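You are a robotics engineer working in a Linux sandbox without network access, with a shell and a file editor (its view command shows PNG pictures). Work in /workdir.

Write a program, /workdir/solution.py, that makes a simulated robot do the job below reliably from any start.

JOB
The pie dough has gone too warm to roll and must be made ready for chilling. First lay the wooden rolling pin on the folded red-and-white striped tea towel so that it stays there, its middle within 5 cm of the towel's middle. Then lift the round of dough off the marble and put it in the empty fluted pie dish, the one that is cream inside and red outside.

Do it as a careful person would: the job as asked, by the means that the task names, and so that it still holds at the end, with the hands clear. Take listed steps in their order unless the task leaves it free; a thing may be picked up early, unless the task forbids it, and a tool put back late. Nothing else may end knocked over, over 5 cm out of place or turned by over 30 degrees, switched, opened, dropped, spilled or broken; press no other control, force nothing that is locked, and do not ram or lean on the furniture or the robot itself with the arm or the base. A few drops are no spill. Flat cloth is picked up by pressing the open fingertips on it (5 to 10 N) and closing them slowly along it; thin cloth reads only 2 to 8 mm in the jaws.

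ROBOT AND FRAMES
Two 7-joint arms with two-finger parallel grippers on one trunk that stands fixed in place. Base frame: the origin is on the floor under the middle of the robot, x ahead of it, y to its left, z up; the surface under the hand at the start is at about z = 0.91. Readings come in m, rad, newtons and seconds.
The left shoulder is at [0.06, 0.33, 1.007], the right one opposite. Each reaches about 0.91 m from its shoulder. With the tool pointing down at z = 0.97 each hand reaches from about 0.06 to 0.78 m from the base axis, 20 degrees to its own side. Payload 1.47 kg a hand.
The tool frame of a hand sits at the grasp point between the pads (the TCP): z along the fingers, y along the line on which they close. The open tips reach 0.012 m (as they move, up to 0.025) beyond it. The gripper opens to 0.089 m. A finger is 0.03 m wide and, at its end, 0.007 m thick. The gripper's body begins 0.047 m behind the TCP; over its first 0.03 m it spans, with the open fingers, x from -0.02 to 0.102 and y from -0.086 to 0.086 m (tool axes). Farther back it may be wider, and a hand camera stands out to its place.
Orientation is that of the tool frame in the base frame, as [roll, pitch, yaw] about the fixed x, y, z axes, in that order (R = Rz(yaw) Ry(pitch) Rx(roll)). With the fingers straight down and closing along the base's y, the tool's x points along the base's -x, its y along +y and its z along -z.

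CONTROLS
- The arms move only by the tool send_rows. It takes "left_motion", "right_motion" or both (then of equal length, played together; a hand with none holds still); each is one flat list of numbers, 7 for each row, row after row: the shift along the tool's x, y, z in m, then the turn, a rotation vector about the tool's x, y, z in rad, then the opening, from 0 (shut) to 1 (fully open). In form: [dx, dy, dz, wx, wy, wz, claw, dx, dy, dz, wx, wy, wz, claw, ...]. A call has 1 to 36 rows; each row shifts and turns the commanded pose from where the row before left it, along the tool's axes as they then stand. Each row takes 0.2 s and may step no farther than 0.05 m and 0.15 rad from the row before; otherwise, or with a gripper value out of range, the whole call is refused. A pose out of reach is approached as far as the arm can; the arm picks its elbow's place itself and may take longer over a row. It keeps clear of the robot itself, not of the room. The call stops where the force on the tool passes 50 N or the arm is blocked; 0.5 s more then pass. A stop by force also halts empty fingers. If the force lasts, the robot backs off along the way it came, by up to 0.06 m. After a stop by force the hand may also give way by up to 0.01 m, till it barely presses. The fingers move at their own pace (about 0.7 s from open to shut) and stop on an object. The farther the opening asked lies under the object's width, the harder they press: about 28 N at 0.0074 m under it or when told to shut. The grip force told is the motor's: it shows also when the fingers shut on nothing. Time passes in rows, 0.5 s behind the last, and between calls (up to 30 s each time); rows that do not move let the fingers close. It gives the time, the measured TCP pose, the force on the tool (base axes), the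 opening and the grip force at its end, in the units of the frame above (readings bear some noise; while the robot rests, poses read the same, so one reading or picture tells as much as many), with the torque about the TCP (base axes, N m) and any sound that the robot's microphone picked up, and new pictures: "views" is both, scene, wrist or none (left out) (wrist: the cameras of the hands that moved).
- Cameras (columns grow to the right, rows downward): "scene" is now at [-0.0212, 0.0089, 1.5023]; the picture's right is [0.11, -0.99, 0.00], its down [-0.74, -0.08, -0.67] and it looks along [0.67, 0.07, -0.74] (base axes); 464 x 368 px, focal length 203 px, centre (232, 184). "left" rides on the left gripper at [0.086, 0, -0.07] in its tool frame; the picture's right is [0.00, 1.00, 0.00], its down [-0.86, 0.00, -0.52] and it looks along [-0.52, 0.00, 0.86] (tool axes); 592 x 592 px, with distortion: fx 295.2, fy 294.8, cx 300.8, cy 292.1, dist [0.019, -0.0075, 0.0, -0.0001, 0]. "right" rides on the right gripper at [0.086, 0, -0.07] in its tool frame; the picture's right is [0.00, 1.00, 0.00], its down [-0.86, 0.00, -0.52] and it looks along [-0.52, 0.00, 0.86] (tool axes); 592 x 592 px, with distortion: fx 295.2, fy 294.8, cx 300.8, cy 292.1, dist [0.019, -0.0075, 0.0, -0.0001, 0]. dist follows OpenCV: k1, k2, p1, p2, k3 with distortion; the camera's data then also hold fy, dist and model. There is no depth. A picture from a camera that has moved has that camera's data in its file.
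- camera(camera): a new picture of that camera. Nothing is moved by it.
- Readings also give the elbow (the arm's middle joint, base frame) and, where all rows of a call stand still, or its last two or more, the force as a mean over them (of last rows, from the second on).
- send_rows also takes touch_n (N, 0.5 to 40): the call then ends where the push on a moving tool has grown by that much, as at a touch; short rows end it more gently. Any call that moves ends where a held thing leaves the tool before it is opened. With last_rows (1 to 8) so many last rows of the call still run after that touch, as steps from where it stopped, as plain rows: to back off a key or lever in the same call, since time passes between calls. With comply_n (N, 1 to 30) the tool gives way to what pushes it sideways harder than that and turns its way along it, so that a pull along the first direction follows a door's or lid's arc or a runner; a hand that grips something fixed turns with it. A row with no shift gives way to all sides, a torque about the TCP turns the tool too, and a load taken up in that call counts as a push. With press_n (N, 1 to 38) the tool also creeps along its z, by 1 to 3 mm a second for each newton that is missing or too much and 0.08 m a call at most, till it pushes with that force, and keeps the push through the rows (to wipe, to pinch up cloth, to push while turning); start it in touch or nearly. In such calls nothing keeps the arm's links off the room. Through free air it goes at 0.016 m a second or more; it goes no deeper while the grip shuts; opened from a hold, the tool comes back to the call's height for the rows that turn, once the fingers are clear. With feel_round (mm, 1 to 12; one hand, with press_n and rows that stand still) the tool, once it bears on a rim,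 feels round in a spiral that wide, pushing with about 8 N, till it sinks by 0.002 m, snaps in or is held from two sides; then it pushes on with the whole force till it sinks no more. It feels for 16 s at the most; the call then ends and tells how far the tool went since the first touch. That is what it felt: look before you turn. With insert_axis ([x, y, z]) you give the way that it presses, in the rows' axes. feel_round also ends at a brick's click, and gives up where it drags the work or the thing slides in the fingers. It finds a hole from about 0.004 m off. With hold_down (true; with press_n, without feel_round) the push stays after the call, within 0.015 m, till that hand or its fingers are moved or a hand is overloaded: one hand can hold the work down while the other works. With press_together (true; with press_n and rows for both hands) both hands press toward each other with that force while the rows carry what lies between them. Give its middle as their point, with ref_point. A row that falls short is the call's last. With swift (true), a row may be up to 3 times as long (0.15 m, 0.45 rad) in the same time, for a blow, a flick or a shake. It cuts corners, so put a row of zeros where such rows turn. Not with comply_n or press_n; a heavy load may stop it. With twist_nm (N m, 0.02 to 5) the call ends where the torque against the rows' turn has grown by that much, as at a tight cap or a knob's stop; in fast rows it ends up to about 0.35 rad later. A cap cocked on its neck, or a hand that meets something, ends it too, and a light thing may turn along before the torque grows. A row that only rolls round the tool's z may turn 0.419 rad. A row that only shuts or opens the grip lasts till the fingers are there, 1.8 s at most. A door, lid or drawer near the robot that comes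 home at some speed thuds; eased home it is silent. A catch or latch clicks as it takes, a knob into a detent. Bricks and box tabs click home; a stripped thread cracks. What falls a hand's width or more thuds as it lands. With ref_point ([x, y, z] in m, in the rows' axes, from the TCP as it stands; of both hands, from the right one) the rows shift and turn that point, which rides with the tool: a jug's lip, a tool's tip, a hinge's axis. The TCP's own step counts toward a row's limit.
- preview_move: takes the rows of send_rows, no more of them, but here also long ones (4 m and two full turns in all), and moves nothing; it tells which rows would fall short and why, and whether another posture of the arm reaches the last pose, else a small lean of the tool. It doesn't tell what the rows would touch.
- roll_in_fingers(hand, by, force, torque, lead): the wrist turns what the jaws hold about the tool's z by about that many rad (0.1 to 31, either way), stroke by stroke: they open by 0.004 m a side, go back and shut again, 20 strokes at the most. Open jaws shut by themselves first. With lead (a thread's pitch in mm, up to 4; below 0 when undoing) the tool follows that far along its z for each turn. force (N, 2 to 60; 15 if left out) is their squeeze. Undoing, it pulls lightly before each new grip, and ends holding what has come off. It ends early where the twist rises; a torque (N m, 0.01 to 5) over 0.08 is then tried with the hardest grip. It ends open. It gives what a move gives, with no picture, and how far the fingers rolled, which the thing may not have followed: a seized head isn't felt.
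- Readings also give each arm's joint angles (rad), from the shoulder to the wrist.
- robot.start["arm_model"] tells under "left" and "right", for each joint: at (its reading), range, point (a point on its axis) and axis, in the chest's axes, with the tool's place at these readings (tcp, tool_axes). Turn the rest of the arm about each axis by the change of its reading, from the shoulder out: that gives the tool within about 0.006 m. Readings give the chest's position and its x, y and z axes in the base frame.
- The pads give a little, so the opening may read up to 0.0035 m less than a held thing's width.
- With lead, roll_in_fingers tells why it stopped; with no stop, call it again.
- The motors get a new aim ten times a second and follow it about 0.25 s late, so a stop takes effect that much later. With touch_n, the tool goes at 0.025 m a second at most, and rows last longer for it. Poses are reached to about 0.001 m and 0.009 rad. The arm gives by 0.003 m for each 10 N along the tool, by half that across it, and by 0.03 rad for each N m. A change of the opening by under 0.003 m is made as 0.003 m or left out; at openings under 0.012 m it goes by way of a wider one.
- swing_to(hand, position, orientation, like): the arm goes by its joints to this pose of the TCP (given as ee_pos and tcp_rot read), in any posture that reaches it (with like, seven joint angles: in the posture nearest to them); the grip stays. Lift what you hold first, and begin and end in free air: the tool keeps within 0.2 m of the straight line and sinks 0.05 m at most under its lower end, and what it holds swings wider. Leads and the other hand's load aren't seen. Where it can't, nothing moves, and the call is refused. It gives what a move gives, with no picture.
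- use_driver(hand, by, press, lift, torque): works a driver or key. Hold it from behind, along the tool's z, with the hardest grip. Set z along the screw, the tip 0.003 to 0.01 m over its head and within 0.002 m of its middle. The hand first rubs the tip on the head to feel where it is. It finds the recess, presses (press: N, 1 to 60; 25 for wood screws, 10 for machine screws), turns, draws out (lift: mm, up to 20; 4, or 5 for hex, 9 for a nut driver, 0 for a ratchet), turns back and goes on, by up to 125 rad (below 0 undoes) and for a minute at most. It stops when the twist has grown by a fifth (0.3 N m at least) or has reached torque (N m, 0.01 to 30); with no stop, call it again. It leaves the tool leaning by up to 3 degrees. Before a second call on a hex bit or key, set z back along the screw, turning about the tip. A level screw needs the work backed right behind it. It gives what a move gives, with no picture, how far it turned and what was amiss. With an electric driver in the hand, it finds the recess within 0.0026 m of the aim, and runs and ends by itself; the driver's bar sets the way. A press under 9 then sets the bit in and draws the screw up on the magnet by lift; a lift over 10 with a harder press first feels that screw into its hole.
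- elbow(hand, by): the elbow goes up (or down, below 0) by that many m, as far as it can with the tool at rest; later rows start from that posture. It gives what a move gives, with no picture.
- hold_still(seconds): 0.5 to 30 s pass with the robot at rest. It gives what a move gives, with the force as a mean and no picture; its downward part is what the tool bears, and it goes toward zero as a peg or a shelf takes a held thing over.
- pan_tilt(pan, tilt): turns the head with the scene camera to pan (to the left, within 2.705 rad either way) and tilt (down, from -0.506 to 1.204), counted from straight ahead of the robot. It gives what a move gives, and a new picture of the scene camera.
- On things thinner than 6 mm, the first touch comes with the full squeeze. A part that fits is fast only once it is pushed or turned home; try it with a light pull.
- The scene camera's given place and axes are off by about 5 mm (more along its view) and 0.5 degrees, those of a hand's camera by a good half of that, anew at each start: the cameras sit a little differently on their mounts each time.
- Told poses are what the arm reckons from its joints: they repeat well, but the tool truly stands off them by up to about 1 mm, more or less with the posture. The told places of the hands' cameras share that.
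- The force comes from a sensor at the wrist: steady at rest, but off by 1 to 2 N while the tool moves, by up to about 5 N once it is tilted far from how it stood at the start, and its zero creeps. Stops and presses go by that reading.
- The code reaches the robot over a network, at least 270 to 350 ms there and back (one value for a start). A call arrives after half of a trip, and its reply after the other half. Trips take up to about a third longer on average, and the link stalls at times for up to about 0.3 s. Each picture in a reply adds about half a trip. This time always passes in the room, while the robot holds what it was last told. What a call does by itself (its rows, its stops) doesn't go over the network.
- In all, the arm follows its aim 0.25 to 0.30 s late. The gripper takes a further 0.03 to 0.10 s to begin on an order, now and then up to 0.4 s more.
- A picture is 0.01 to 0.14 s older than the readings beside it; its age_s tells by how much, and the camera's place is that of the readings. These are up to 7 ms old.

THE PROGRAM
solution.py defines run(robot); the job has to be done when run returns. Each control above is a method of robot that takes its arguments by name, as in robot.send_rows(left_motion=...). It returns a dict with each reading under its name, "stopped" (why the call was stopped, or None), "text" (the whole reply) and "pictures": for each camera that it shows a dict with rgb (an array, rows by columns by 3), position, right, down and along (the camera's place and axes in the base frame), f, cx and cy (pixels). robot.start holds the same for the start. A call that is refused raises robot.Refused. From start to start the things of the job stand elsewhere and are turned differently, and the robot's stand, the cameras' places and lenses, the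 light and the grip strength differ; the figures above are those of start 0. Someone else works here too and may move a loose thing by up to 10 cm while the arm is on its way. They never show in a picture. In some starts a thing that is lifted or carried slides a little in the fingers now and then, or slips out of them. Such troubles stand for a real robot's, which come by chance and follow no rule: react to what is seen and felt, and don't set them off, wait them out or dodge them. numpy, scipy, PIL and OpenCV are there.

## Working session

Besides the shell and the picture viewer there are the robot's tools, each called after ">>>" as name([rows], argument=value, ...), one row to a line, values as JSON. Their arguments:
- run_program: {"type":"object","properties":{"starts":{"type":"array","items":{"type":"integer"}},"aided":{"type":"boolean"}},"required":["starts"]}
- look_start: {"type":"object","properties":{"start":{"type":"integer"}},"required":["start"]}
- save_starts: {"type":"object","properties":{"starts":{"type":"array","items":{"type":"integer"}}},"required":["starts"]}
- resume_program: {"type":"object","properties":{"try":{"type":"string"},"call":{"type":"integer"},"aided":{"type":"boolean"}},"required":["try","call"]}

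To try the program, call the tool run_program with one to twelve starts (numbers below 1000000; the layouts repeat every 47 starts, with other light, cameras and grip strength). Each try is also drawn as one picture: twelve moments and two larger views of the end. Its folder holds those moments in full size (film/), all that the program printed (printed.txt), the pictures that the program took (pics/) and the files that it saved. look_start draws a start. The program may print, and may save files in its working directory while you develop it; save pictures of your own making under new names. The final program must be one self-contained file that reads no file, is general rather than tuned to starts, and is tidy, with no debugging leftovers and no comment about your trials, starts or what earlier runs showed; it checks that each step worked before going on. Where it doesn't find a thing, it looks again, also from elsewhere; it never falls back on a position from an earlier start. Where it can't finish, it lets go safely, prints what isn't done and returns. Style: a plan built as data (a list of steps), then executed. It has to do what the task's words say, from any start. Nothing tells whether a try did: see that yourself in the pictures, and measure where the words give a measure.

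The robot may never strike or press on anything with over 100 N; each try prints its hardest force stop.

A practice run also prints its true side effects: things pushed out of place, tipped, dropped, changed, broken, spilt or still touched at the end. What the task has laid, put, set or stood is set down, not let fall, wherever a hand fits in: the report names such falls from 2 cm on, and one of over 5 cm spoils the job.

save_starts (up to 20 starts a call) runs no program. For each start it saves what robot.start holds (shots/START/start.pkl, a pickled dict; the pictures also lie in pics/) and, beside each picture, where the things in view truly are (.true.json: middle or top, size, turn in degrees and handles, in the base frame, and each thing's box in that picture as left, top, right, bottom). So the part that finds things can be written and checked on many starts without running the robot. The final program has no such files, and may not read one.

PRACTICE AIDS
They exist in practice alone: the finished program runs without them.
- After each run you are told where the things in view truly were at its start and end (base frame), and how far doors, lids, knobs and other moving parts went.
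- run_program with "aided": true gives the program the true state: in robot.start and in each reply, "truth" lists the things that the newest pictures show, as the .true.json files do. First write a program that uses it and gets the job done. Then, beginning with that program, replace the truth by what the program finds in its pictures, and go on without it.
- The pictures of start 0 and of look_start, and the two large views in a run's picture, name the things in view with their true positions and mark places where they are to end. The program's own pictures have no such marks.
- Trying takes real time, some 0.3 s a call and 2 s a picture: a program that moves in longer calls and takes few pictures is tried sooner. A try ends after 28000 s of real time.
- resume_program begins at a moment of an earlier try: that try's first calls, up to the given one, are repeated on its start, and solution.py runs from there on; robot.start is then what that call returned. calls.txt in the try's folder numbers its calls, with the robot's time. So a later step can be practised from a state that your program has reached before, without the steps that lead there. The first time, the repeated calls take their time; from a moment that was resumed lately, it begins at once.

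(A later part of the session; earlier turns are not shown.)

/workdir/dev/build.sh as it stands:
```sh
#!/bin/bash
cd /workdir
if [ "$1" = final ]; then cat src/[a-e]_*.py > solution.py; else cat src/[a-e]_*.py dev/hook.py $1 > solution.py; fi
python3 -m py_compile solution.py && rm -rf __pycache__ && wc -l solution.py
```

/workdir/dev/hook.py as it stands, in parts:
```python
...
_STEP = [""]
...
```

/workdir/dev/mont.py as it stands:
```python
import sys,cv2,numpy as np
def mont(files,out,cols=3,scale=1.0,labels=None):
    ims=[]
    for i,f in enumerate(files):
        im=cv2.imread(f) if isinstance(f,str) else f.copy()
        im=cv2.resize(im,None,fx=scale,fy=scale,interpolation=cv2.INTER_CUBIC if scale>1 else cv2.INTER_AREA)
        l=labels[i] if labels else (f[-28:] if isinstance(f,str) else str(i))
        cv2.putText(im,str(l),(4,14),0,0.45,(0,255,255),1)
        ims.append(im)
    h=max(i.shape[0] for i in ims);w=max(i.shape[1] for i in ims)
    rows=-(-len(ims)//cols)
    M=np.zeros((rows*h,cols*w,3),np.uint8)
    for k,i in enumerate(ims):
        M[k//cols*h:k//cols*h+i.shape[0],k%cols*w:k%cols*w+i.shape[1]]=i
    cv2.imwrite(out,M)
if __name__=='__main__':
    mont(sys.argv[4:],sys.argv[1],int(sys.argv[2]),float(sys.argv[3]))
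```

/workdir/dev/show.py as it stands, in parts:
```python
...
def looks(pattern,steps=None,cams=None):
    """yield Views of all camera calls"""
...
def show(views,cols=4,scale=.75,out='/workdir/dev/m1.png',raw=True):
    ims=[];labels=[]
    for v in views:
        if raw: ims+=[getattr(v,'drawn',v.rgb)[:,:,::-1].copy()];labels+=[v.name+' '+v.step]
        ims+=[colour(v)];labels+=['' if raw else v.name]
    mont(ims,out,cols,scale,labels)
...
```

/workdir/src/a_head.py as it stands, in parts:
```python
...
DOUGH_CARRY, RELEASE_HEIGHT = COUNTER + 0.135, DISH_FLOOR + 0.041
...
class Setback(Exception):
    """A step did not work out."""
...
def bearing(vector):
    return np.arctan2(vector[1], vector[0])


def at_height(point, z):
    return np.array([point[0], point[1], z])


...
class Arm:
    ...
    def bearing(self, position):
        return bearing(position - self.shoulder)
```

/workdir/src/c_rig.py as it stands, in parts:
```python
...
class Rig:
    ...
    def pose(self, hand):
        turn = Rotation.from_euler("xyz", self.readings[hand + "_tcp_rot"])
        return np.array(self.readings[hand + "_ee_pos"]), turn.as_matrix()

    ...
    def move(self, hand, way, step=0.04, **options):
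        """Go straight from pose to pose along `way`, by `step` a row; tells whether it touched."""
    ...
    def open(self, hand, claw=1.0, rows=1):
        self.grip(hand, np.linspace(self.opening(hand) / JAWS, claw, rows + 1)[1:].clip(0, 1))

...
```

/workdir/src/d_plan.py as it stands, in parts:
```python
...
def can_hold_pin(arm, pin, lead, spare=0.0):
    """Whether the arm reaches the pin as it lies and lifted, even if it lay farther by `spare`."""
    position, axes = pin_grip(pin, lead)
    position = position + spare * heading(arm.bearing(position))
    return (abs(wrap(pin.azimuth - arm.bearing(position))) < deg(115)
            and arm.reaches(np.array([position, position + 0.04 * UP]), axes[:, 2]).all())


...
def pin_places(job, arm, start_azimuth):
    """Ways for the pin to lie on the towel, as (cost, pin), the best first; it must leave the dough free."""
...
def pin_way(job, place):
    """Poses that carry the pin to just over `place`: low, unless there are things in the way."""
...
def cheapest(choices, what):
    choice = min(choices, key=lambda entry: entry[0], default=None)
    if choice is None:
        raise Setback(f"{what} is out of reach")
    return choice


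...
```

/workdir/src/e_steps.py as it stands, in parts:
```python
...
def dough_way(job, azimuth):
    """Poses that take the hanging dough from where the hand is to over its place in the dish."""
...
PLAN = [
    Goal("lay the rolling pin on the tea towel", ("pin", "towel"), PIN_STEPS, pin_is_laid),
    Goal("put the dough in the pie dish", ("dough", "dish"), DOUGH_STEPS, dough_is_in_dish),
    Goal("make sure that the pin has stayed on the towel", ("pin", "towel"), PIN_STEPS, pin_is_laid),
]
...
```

```bash
cd /workdir && cat > dev/x3.py <<'EOF'

# fault injection: drop the pin and the dough part-way, once each
_F = {}
def _rnd(job, k):
    return np.random.default_rng(int(abs(job.rig.robot.start["left_ee_pos"][0]) * 1e4) + k).random()
def _drop_pin(job):
    if not _F.get("pin"):
        _F["pin"] = 1
        place = cheapest((e for e in pin_places(job, job.arm, job.pin.azimuth) if can_hold_pin(job.arm, e[1], job.lead)), "x")[1]
        n = 1 + int(_rnd(job, 1) * 6); _STEP[0] = "carry_pin"
        job.rig.move(job.hand, pin_way(job, place)[:n], step=0.025); job.rig.open(job.hand, 0.6)
        raise Setback("INJECTED pin drop after %d of 7" % n)
def _drop_dough(job):
    if not _F.get("dough"):
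        _F["dough"] = 1
        way = dough_way(job, bearing(job.rig.pose(job.hand)[1][:, 0])); f = 0.4 + 0.5 * _rnd(job, 2); _STEP[0] = "carry_dough"
        a = job.rig.pose(job.hand)[0]
        job.rig.move(job.hand, way[:3] + [(at_height(a + f * (way[-1][0] - a), DOUGH_CARRY), way[-2][1])]); job.rig.open(job.hand, 0.3)
        raise Setback("INJECTED dough drop at %.2f" % f)
PLAN[0].steps.insert(4, _drop_pin); PLAN[1].steps.insert(4, _drop_dough)
EOF
dev/build.sh dev/x3.py
```

```text
1089 solution.py
```

>>> run_program(starts=[19,20,21,22,23], aided=true)

```text
start 19: the program ran to its end; ended at 144 s after 70 calls; force stops 0; side effects: none; picture: runs/024_start19/film.png
truly, at the start (base frame, m): rolling pin middle [0.514, -0.231, 0.942], turned -92.0 degrees; folded tea towel middle [0.75, -0.061, 0.918], turned 60.0 degrees; pie dough middle [0.512, -0.179, 0.918]; pie dish middle [0.43, 0.17, 0.932], turned -90.0 degrees; flour bowl middle [0.68, 0.23, 0.944], turned -90.0 degrees
truly, at the end (base frame, m): rolling pin middle [0.752, -0.056, 0.947], turned -127.0 degrees; folded tea towel middle [0.749, -0.061, 0.918], turned 59.0 degrees; pie dough middle [0.439, 0.135, 0.929]; pie dish middle [0.43, 0.17, 0.932], turned -90.0 degrees; pastry strip middle [0.336, 0.596, 0.916]; pastry strip middle [0.383, 0.596, 0.916]; pastry strip middle [0.427, 0.599, 0.916]; pastry strip middle [0.476, 0.596, 0.916]; front left hob knob middle [0.388, -0.728, 0.924], turned to 0.0 degrees (shut 0.0, open 180.0); baking sheet middle [0.5, 0.598, 0.919], turned 0.0 degrees; pastry strip middle [0.524, 0.593, 0.916]; back left hob knob middle [0.388, -0.818, 0.924], turned to 0.0 degrees (shut 0.0, open 180.0); pastry strip middle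 [0.576, 0.602, 0.916]
truly, parts that move: front left hob knob turns from 0 (shut) to 180 (open) degrees: 0 at the start, 0 to 0 on the way, 0 at the end; back left hob knob turns from 0 (shut) to 180 (open) degrees: 0 at the start, 0 to 0 on the way, 0 at the end; baking unit top drawer slides from 0 (shut) to 420 (open) mm: 0 at the start, 0 to 0 on the way, 0 at the end
Setback while trying to lay the rolling pin on the tea towel: INJECTED pin drop after 4 of 7.
Setback while trying to put the dough in the pie dish: INJECTED dough drop at 0.87.
Done.

start 20: the program ran to its end; ended at 200 s after 107 calls; force stops 0; side effects: none; picture: runs/024_start20/film.png
truly, at the start (base frame, m): rolling pin middle [0.614, -0.081, 0.942], turned -92.0 degrees; folded tea towel middle [0.848, 0.032, 0.918], turned -42.0 degrees; pie dough middle [0.612, -0.029, 0.918]; pie dish middle [0.504, 0.409, 0.932], turned -176.0 degrees
truly, at the end (base frame, m): rolling pin middle [0.833, 0.009, 0.947], turned -123.0 degrees; folded tea towel middle [0.845, 0.031, 0.918], turned -43.0 degrees; pie dough middle [0.535, 0.28, 0.946]; pie dish middle [0.504, 0.409, 0.932], turned -176.0 degrees; front left hob knob middle [0.488, -0.578, 0.924], turned to 0.0 degrees (shut 0.0, open 180.0); back left hob knob middle [0.488, -0.668, 0.924], turned to 0.0 degrees (shut 0.0, open 180.0); pastry strip middle [0.436, 0.746, 0.916]; pastry strip middle [0.483, 0.746, 0.916]; back right hob knob middle [0.488, -0.758, 0.924], turned to 0.0 degrees (shut 0.0, open 180.0); oven mode dial middle [0.324, -0.512, 0.817], turned to 0.0 degrees (shut 0.0, open 270.0); pastry strip middle [0.527, 0.749, 0.916]
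truly, parts that move: front left hob knob turns from 0 (shut) to 180 (open) degrees: 0 at the start, 0 to 0 on the way, 0 at the end; oven mode dial turns from 0 (shut) to 270 (open) degrees: 0 at the start, 0 to 0 on the way, 0 at the end; back left hob knob turns from 0 (shut) to 180 (open) degrees: 0 at the start, 0 to 0 on the way, 0 at the end; back right hob knob turns from 0 (shut) to 180 (open) degrees: 0 at the start, 0 to 0 on the way, 0 at the end; baking unit top drawer slides from 0 (shut) to 420 (open) mm: 0 at the start, 0 to 0 on the way, 0 at the end
Setback while trying to lay the rolling pin on the tea towel: INJECTED pin drop after 5 of 7.
Setback while trying to put the dough in the pie dish: INJECTED dough drop at 0.71.
Setback while trying to put the dough in the pie dish: the dough is not where it was.
Setback while trying to put the dough in the pie dish: the dough is not where it was.
Setback while trying to put the dough in the pie dish: the dough is not where it was.
Not done: put the dough in the pie dish; make sure that the pin has stayed on the towel.

start 21: the program ran to its end; ended at 149 s after 73 calls; force stops 0; side effects: none; picture: runs/024_start21/film.png
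truly, at the start (base frame, m): rolling pin middle [0.614, -0.331, 0.942], turned -92.0 degrees; folded tea towel middle [0.908, -0.196, 0.918], turned -13.0 degrees; pie dough middle [0.612, -0.279, 0.918]; pie dish middle [0.475, 0.153, 0.932], turned -97.0 degrees; front left hob knob middle [0.488, -0.828, 0.924], turned to 0.0 degrees (shut 0.0, open 180.0); oven mode dial middle [0.323, -0.762, 0.817], turned to 0.0 degrees (shut 0.0, open 270.0); back left hob knob middle [0.488, -0.918, 0.924], turned to 0.0 degrees (shut 0.0, open 180.0)
truly, at the end (base frame, m): rolling pin middle [0.905, -0.191, 0.947], turned -134.0 degrees; folded tea towel middle [0.906, -0.192, 0.918], turned -13.0 degrees; pie dough middle [0.48, 0.121, 0.929]; pie dish middle [0.475, 0.153, 0.932], turned -97.0 degrees; pastry strip middle [0.436, 0.496, 0.916]; pastry strip middle [0.483, 0.496, 0.916]; pastry strip middle [0.527, 0.499, 0.916]; pastry strip middle [0.576, 0.496, 0.916]
truly, parts that move: front left hob knob turns from 0 (shut) to 180 (open) degrees: 0 at the start, 0 to 0 on the way, 0 at the end; oven mode dial turns from 0 (shut) to 270 (open) degrees: 0 at the start, 0 to 0 on the way, 0 at the end; back left hob knob turns from 0 (shut) to 180 (open) degrees: 0 at the start, 0 to 0 on the way, 0 at the end; baking unit top drawer slides from 0 (shut) to 420 (open) mm: 0 at the start, 0 to 0 on the way, 0 at the end
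Setback while trying to lay the rolling pin on the tea towel: INJECTED pin drop after 6 of 7.
Setback while trying to put the dough in the pie dish: INJECTED dough drop at 0.88.
Done.

start 22: the program ran to its end; ended at 180 s after 87 calls; force stops 0; side effects: none; picture: runs/024_start22/film.png
truly, at the start (base frame, m): rolling pin middle [0.564, -0.281, 0.942], turned -92.0 degrees; folded tea towel middle [0.892, -0.064, 0.918], turned 177.0 degrees; pie dough middle [0.562, -0.229, 0.918]; pie dish middle [0.443, 0.156, 0.932], turned -153.0 degrees
truly, at the end (base frame, m): rolling pin middle [0.892, -0.061, 0.947], turned -133.0 degrees; folded tea towel middle [0.891, -0.063, 0.918], turned 176.0 degrees; pie dough middle [0.446, 0.15, 0.932]; pie dish middle [0.443, 0.156, 0.932], turned -153.0 degrees; pastry strip middle [0.386, 0.546, 0.916]; pastry strip middle [0.433, 0.546, 0.916]; pastry strip middle [0.477, 0.549, 0.916]; pastry strip middle [0.526, 0.546, 0.916]; baking sheet middle [0.55, 0.548, 0.919], turned 0.0 degrees; front left hob knob middle [0.438, -0.778, 0.924], turned to 0.0 degrees (shut 0.0, open 180.0); pastry strip middle [0.574, 0.543, 0.916]
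truly, parts that move: front left hob knob turns from 0 (shut) to 180 (open) degrees: 0 at the start, 0 to 0 on the way, 0 at the end; baking unit top drawer slides from 0 (shut) to 420 (open) mm: 0 at the start, 0 to 0 on the way, 0 at the end; baking unit middle drawer slides from 0 (shut) to 420 (open) mm: 0 at the start, 0 to 0 on the way, 0 at the end
Setback while trying to lay the rolling pin on the tea towel: INJECTED pin drop after 5 of 7.
Setback while trying to put the dough in the pie dish: INJECTED dough drop at 0.42.
Done.

start 23: the program ran to its end; ended at 172 s after 85 calls; force stops 0; side effects: none; picture: runs/024_start23/film.png
truly, at the start (base frame, m): rolling pin middle [0.664, -0.131, 0.942], turned -92.0 degrees; folded tea towel middle [0.882, -0.086, 0.918], turned 96.0 degrees; pie dough middle [0.662, -0.079, 0.918]; pie dish middle [0.501, 0.287, 0.932], turned 94.0 degrees
truly, at the end (base frame, m): rolling pin middle [0.889, -0.088, 0.947], turned -130.0 degrees; folded tea towel middle [0.891, -0.09, 0.918], turned 92.0 degrees; pie dough middle [0.524, 0.257, 0.936]; pie dish middle [0.501, 0.287, 0.932], turned 94.0 degrees; pastry strip middle [0.486, 0.696, 0.916]; front left hob knob middle [0.538, -0.628, 0.924], turned to 0.0 degrees (shut 0.0, open 180.0); pastry strip middle [0.533, 0.696, 0.916]; back left hob knob middle [0.538, -0.718, 0.924], turned to 0.0 degrees (shut 0.0, open 180.0); oven mode dial middle [0.374, -0.562, 0.817], turned to 0.0 degrees (shut 0.0, open 270.0)
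truly, parts that move: front left hob knob turns from 0 (shut) to 180 (open) degrees: 0 at the start, 0 to 0 on the way, 0 at the end; oven mode dial turns from 0 (shut) to 270 (open) degrees: 0 at the start, 0 to 0 on the way, 0 at the end; back left hob knob turns from 0 (shut) to 180 (open) degrees: 0 at the start, 0 to 0 on the way, 0 at the end; baking unit top drawer slides from 0 (shut) to 420 (open) mm: 0 at the start, 0 to 0 on the way, 0 at the end; baking unit middle drawer slides from 0 (shut) to 420 (open) mm: 0 at the start, 0 to 0 on the way, 0 at the end
Setback while trying to lay the rolling pin on the tea towel: INJECTED pin drop after 2 of 7.
Setback while trying to put the dough in the pie dish: INJECTED dough drop at 0.52.
Done.
```

```bash
cd /workdir && python3 dev/sum.py '024*' | grep -v Setback | cut -c1-420; sed -n '/INJECTED dough/,$p' runs/024_start20/debug.txt | grep -vE "^  " | sed 's/pin \[.*dough \[/dough [/' | cut -c1-150 | head -24; cd dev; cat > t9.py <<'EOF'
from show import *
V=list(looks(sys.argv[1],sys.argv[2].split(',')))
a,b=map(int,sys.argv[3].split(':'));show(V[a:b],int(sys.argv[4]),float(sys.argv[5]))
EOF
python3 t9.py 024_start20 size_up_dough,reach_for_dough,dough_is_in_dish 2:8 6 0.55
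```

```text
024_start19   calls 70 pin  6 dough 36 top 0.967 grip 11.2/14 9.6/8 26.4/0 88.8/0 88.8/0 elbow 1.18
024_start20   calls 107 pin 25 dough 133 top 0.993 grip 10.8/14 9.7/8 26.5/0 88.8/0 88.8/0 elbow 1.12
      Not done: put the dough in the pie dish; make sure that the pin has stayed on the towel.
024_start21   calls 73 pin  1 dough 32 top 0.969 grip 9.6/27 8.9/11 26.7/0 88.8/0 88.8/0 elbow 1.12
024_start22   calls 87 pin  2 dough  7 top 0.977 grip 11.6/14 10.0/10 26.8/0 88.8/0 88.8/0 12.4/15 10.8/10 elbow 1.12
024_start23   calls 85 pin  3 dough 38 top 0.981 grip 12.4/15 10.4/9 27.2/0 88.8/0 88.8/0 12.0/14 10.4/11 elbow 1.12 towel@19(carry_pin)[ 9 -4  0]
Setback while trying to put the dough in the pie dish: INJECTED dough drop at 0.71.
survey@67 [0.7s] dough [11  1] az72 ([0.535, 0.28, 0.946] top 0.993) | dish [-7  7] | pitch 0
dough_is_in_dish@69 [0.1s] dough [ 5 -5] az96 ([0.535, 0.28, 0.946] top 0.993) | dish [-1 -4] | pitch 0
size_up_dish@71 [0.1s] dough [ 5 -5] az96 ([0.535, 0.28, 0.946] top 0.993) | dish [ 0 -3] | pitch 0
size_up_dough@73 [0.1s] dough [ 1 -5] az99 ([0.535, 0.28, 0.946] top 0.993) | dish [ 0 -3] | pitch 0
reach_for_dough@75 [0.1s] dough [ 1 -5] az99 ([0.535, 0.28, 0.946] top 0.993) | dish [ 0 -3] | pitch 0
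Setback while trying to put the dough in the pie dish: the dough is not where it was.
survey@82 [1.4s] dough [ 0 -4] az100 ([0.535, 0.28, 0.946] top 0.993) | dish [ 0 -6] | pitch 0
dough_is_in_dish@84 [0.1s] dough [ 4 -4] az97 ([0.535, 0.28, 0.946] top 0.993) | dish [-1 -4] | pitch 0
size_up_dish@86 [0.1s] dough [ 4 -4] az97 ([0.535, 0.28, 0.946] top 0.993) | dish [ 0 -3] | pitch 0
size_up_dough@88 [0.1s] dough [ 0 -5] az99 ([0.535, 0.28, 0.946] top 0.993) | dish [ 0 -3] | pitch 0
reach_for_dough@90 [0.1s] dough [ 0 -5] az99 ([0.535, 0.28, 0.946] top 0.993) | dish [ 0 -3] | pitch 0
Setback while trying to put the dough in the pie dish: the dough is not where it was.
survey@97 [1.4s] dough [ 0 -5] az99 ([0.535, 0.28, 0.946] top 0.993) | dish [ 0 -6] | pitch 0
dough_is_in_dish@99 [0.1s] dough [ 5 -4] az94 ([0.535, 0.28, 0.946] top 0.993) | dish [-1 -4] | pitch 0
size_up_dish@101 [0.1s] dough [ 5 -4] az94 ([0.535, 0.28, 0.946] top 0.993) | dish [ 0 -3] | pitch 0
size_up_dough@103 [0.1s] dough [ 0 -4] az99 ([0.535, 0.28, 0.946] top 0.993) | dish [ 0 -3] | pitch 0
reach_for_dough@105 [0.1s] dough [ 0 -4] az99 ([0.535, 0.28, 0.946] top 0.993) | dish [ 0 -3] | pitch 0
Setback while trying to put the dough in the pie dish: the dough is not where it was.
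Not done: put the dough in the pie dish; make sure that the pin has stayed on the towel.
```

View /workdir/dev/m1.png

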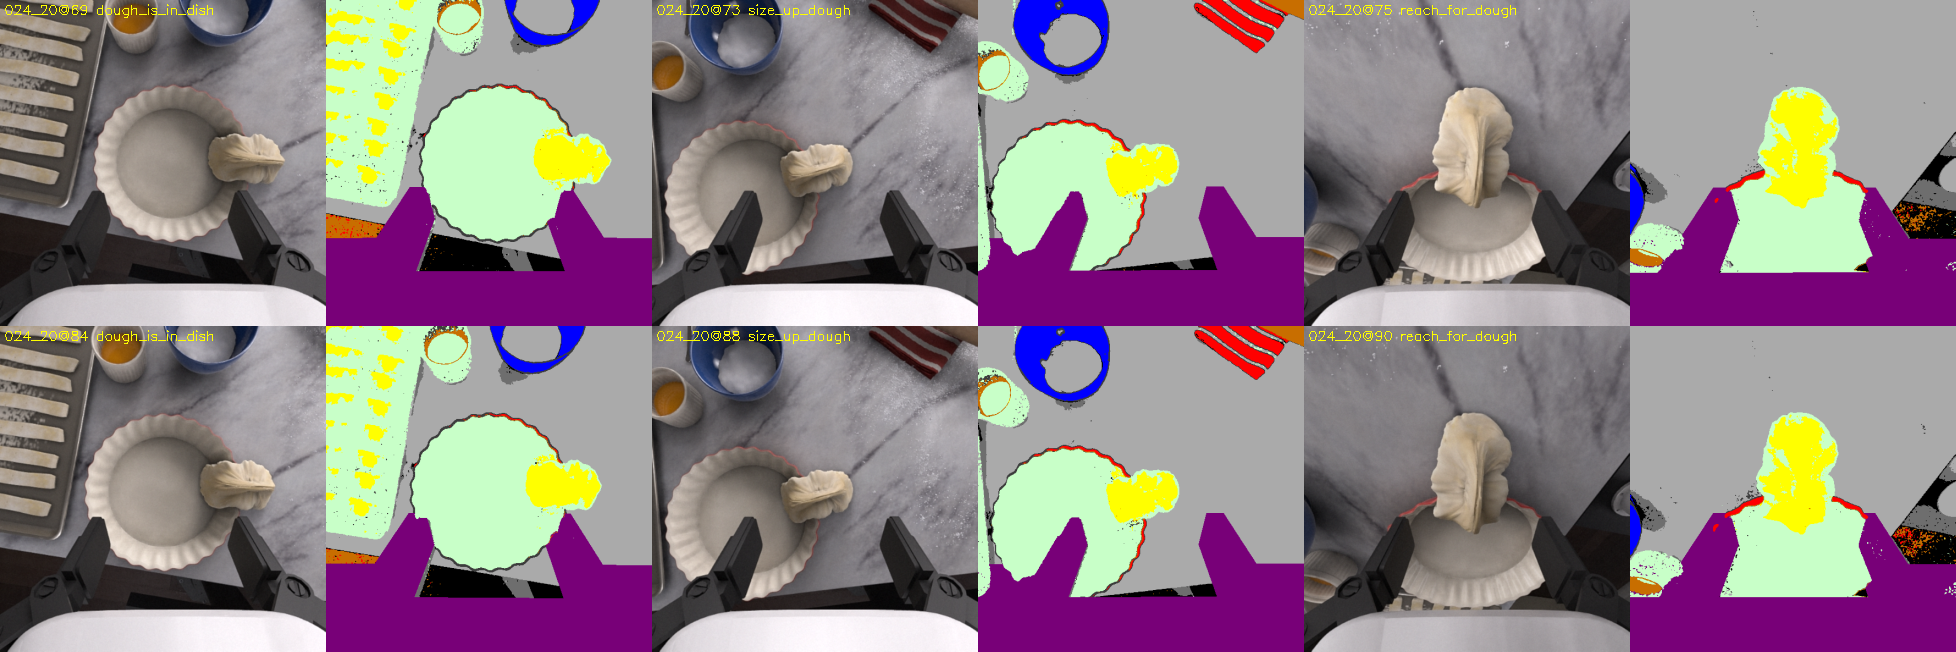

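```bash
cd /workdir && sed -n '/INJECTED dough/,/^dough_is_in_dish@[78]/p' runs/024_start23/debug.txt | sed 's/pin \[.*dough \[/dough [/' | cut -c1-125 | tail -22; cd dev; python3 t9.py 024_start23,024_start22 reach_for_dough,carry_dough,dough_is_in_dish 0:9 6 0.5
```

```text
   60 t124.4 swing r p[ 0.298 -0.55   1.25 ] F[ 0.   0.2 -0.1] w0.0888 g0.2 e1.30 q[-0.7 -0.3 -0.   1.5 -0.   1.9 -0.6] 
survey@62 [0.7s] dough [ 0 -7] az82 ([0.562, 0.11, 0.921] top 0.960) | dish [7 8] | pitch 18
dough_is_in_dish@62 [0.0s] dough [ 0 -7] az82 ([0.562, 0.11, 0.921] top 0.960) | dish [7 8] | pitch 18
   63 t129.2 swing l p[0.473 0.298 1.162] F[-0.4  0.5 -0.1] w0.0888 g0.0 e1.28 q[ 0.1 -0.6  0.   2.3 -0.   0.9  0. ] 
size_up_dish@64 [0.1s] dough [ 0 -7] az82 ([0.562, 0.11, 0.921] top 0.960) | dish [-5 -3] | pitch 18
   65 t131.1 swing l p[0.531 0.116 1.122] F[-0.6 -0.3 -0.2] w0.0888 g0.0 e1.30 q[ 0.4 -0.3  0.   2.1 -0.   0.7  0. ] 
size_up_dough@66 [0.1s] dough [-5 -7] az87 ([0.562, 0.11, 0.921] top 0.960) | dish [-5 -3] | pitch 18
   67 t134.7 send_ l p[0.557 0.103 1.028] F[ 0.   0.3 -0.1] w0.0888 g0.1 e1.28 q[ 0.5  0.2 -0.1  1.6  0.   1.3 -1.2] 
   69 t137.2 send_ l p[0.558 0.103 0.972] F[-0.6  0.1 -0.3] w0.0888 g0.0 e1.28 q[ 0.5  0.3 -0.1  1.7  0.   1.2 -1.2] 
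   70 t139.8 send_ l p[0.557 0.103 0.932] F[-0.4  0.   0.2] w0.0888 g0.1 e1.27 q[ 0.5  0.3 -0.1  1.8  0.   1.1 -1.2] 
reach_for_dough@70 [0.1s] dough [-5 -7] az87 ([0.562, 0.11, 0.921] top 0.959) | dish [-5 -3] | pitch 0
   71 t146.0 send_ l p[0.558 0.103 0.935] F[0.  0.4 6.8] w0.0120 g14.1 e1.27 q[ 0.5  0.3 -0.   1.8  0.   1.1 -1.2] 
pinch_dough@71 [0.1s] dough [-3 -7] az87 ([0.56, 0.11, 0.925] top 0.969) | dish [-5 -3] | pitch 0
   72 t148.9 send_ l p[0.495 0.284 1.041] F[-0.4  0.1 -2.2] w0.0104 g11.4 e1.30 q[ 0.3 -0.1 -0.2  2.  -0.   1.3 -1.6] 
carry_dough@73 [0.1s] dough [  60 -187] az87 ([0.497, 0.29, 1.02] top 1.075) | dish [-5 -3] | pitch 0
   74 t151.2 send_ l p[0.496 0.284 0.958] F[-0.5 -0.2 -1. ] w0.0100 g9.9 e1.30 q[ 0.3 -0.1 -0.2  2.2 -0.   1.1 -1.6] 
   75 t153.3 send_ l p[0.496 0.284 0.959] F[-0.3  0.  -0.2] w0.0448 g0.0 e1.30 q[ 0.3 -0.1 -0.2  2.2 -0.   1.1 -1.6] 
   76 t155.1 send_ l p[0.496 0.284 1.08 ] F[ 0.2  0.3 -1.5] w0.0448 g0.1 e1.30 q[ 0.3 -0.1 -0.2  1.9 -0.   1.4 -1.6] 
   77 t156.5 send_ l p[0.497 0.284 1.079] F[-0.1  0.  -0.2] w0.0888 g0.0 e1.30 q[ 0.3 -0.1 -0.2  1.9 -0.   1.4 -1.6] 
set_dough_down@77 [0.0s] dough [-27  27] az87 ([0.523, 0.257, 0.937] top 0.983) | dish [-5 -3] | pitch 0
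   78 t159.2 swing l p[0.462 0.287 1.113] F[-0.5  0.2 -0.2] w0.0888 g0.1 e1.27 q[ 0.1 -0.7  0.   2.4  0.   0.8 -0. ] 
dough_is_in_dish@79 [0.1s] dough [-2 -8] az84 ([0.524, 0.257, 0.936] top 0.981) | dish [-5 -3] | pitch 0
```

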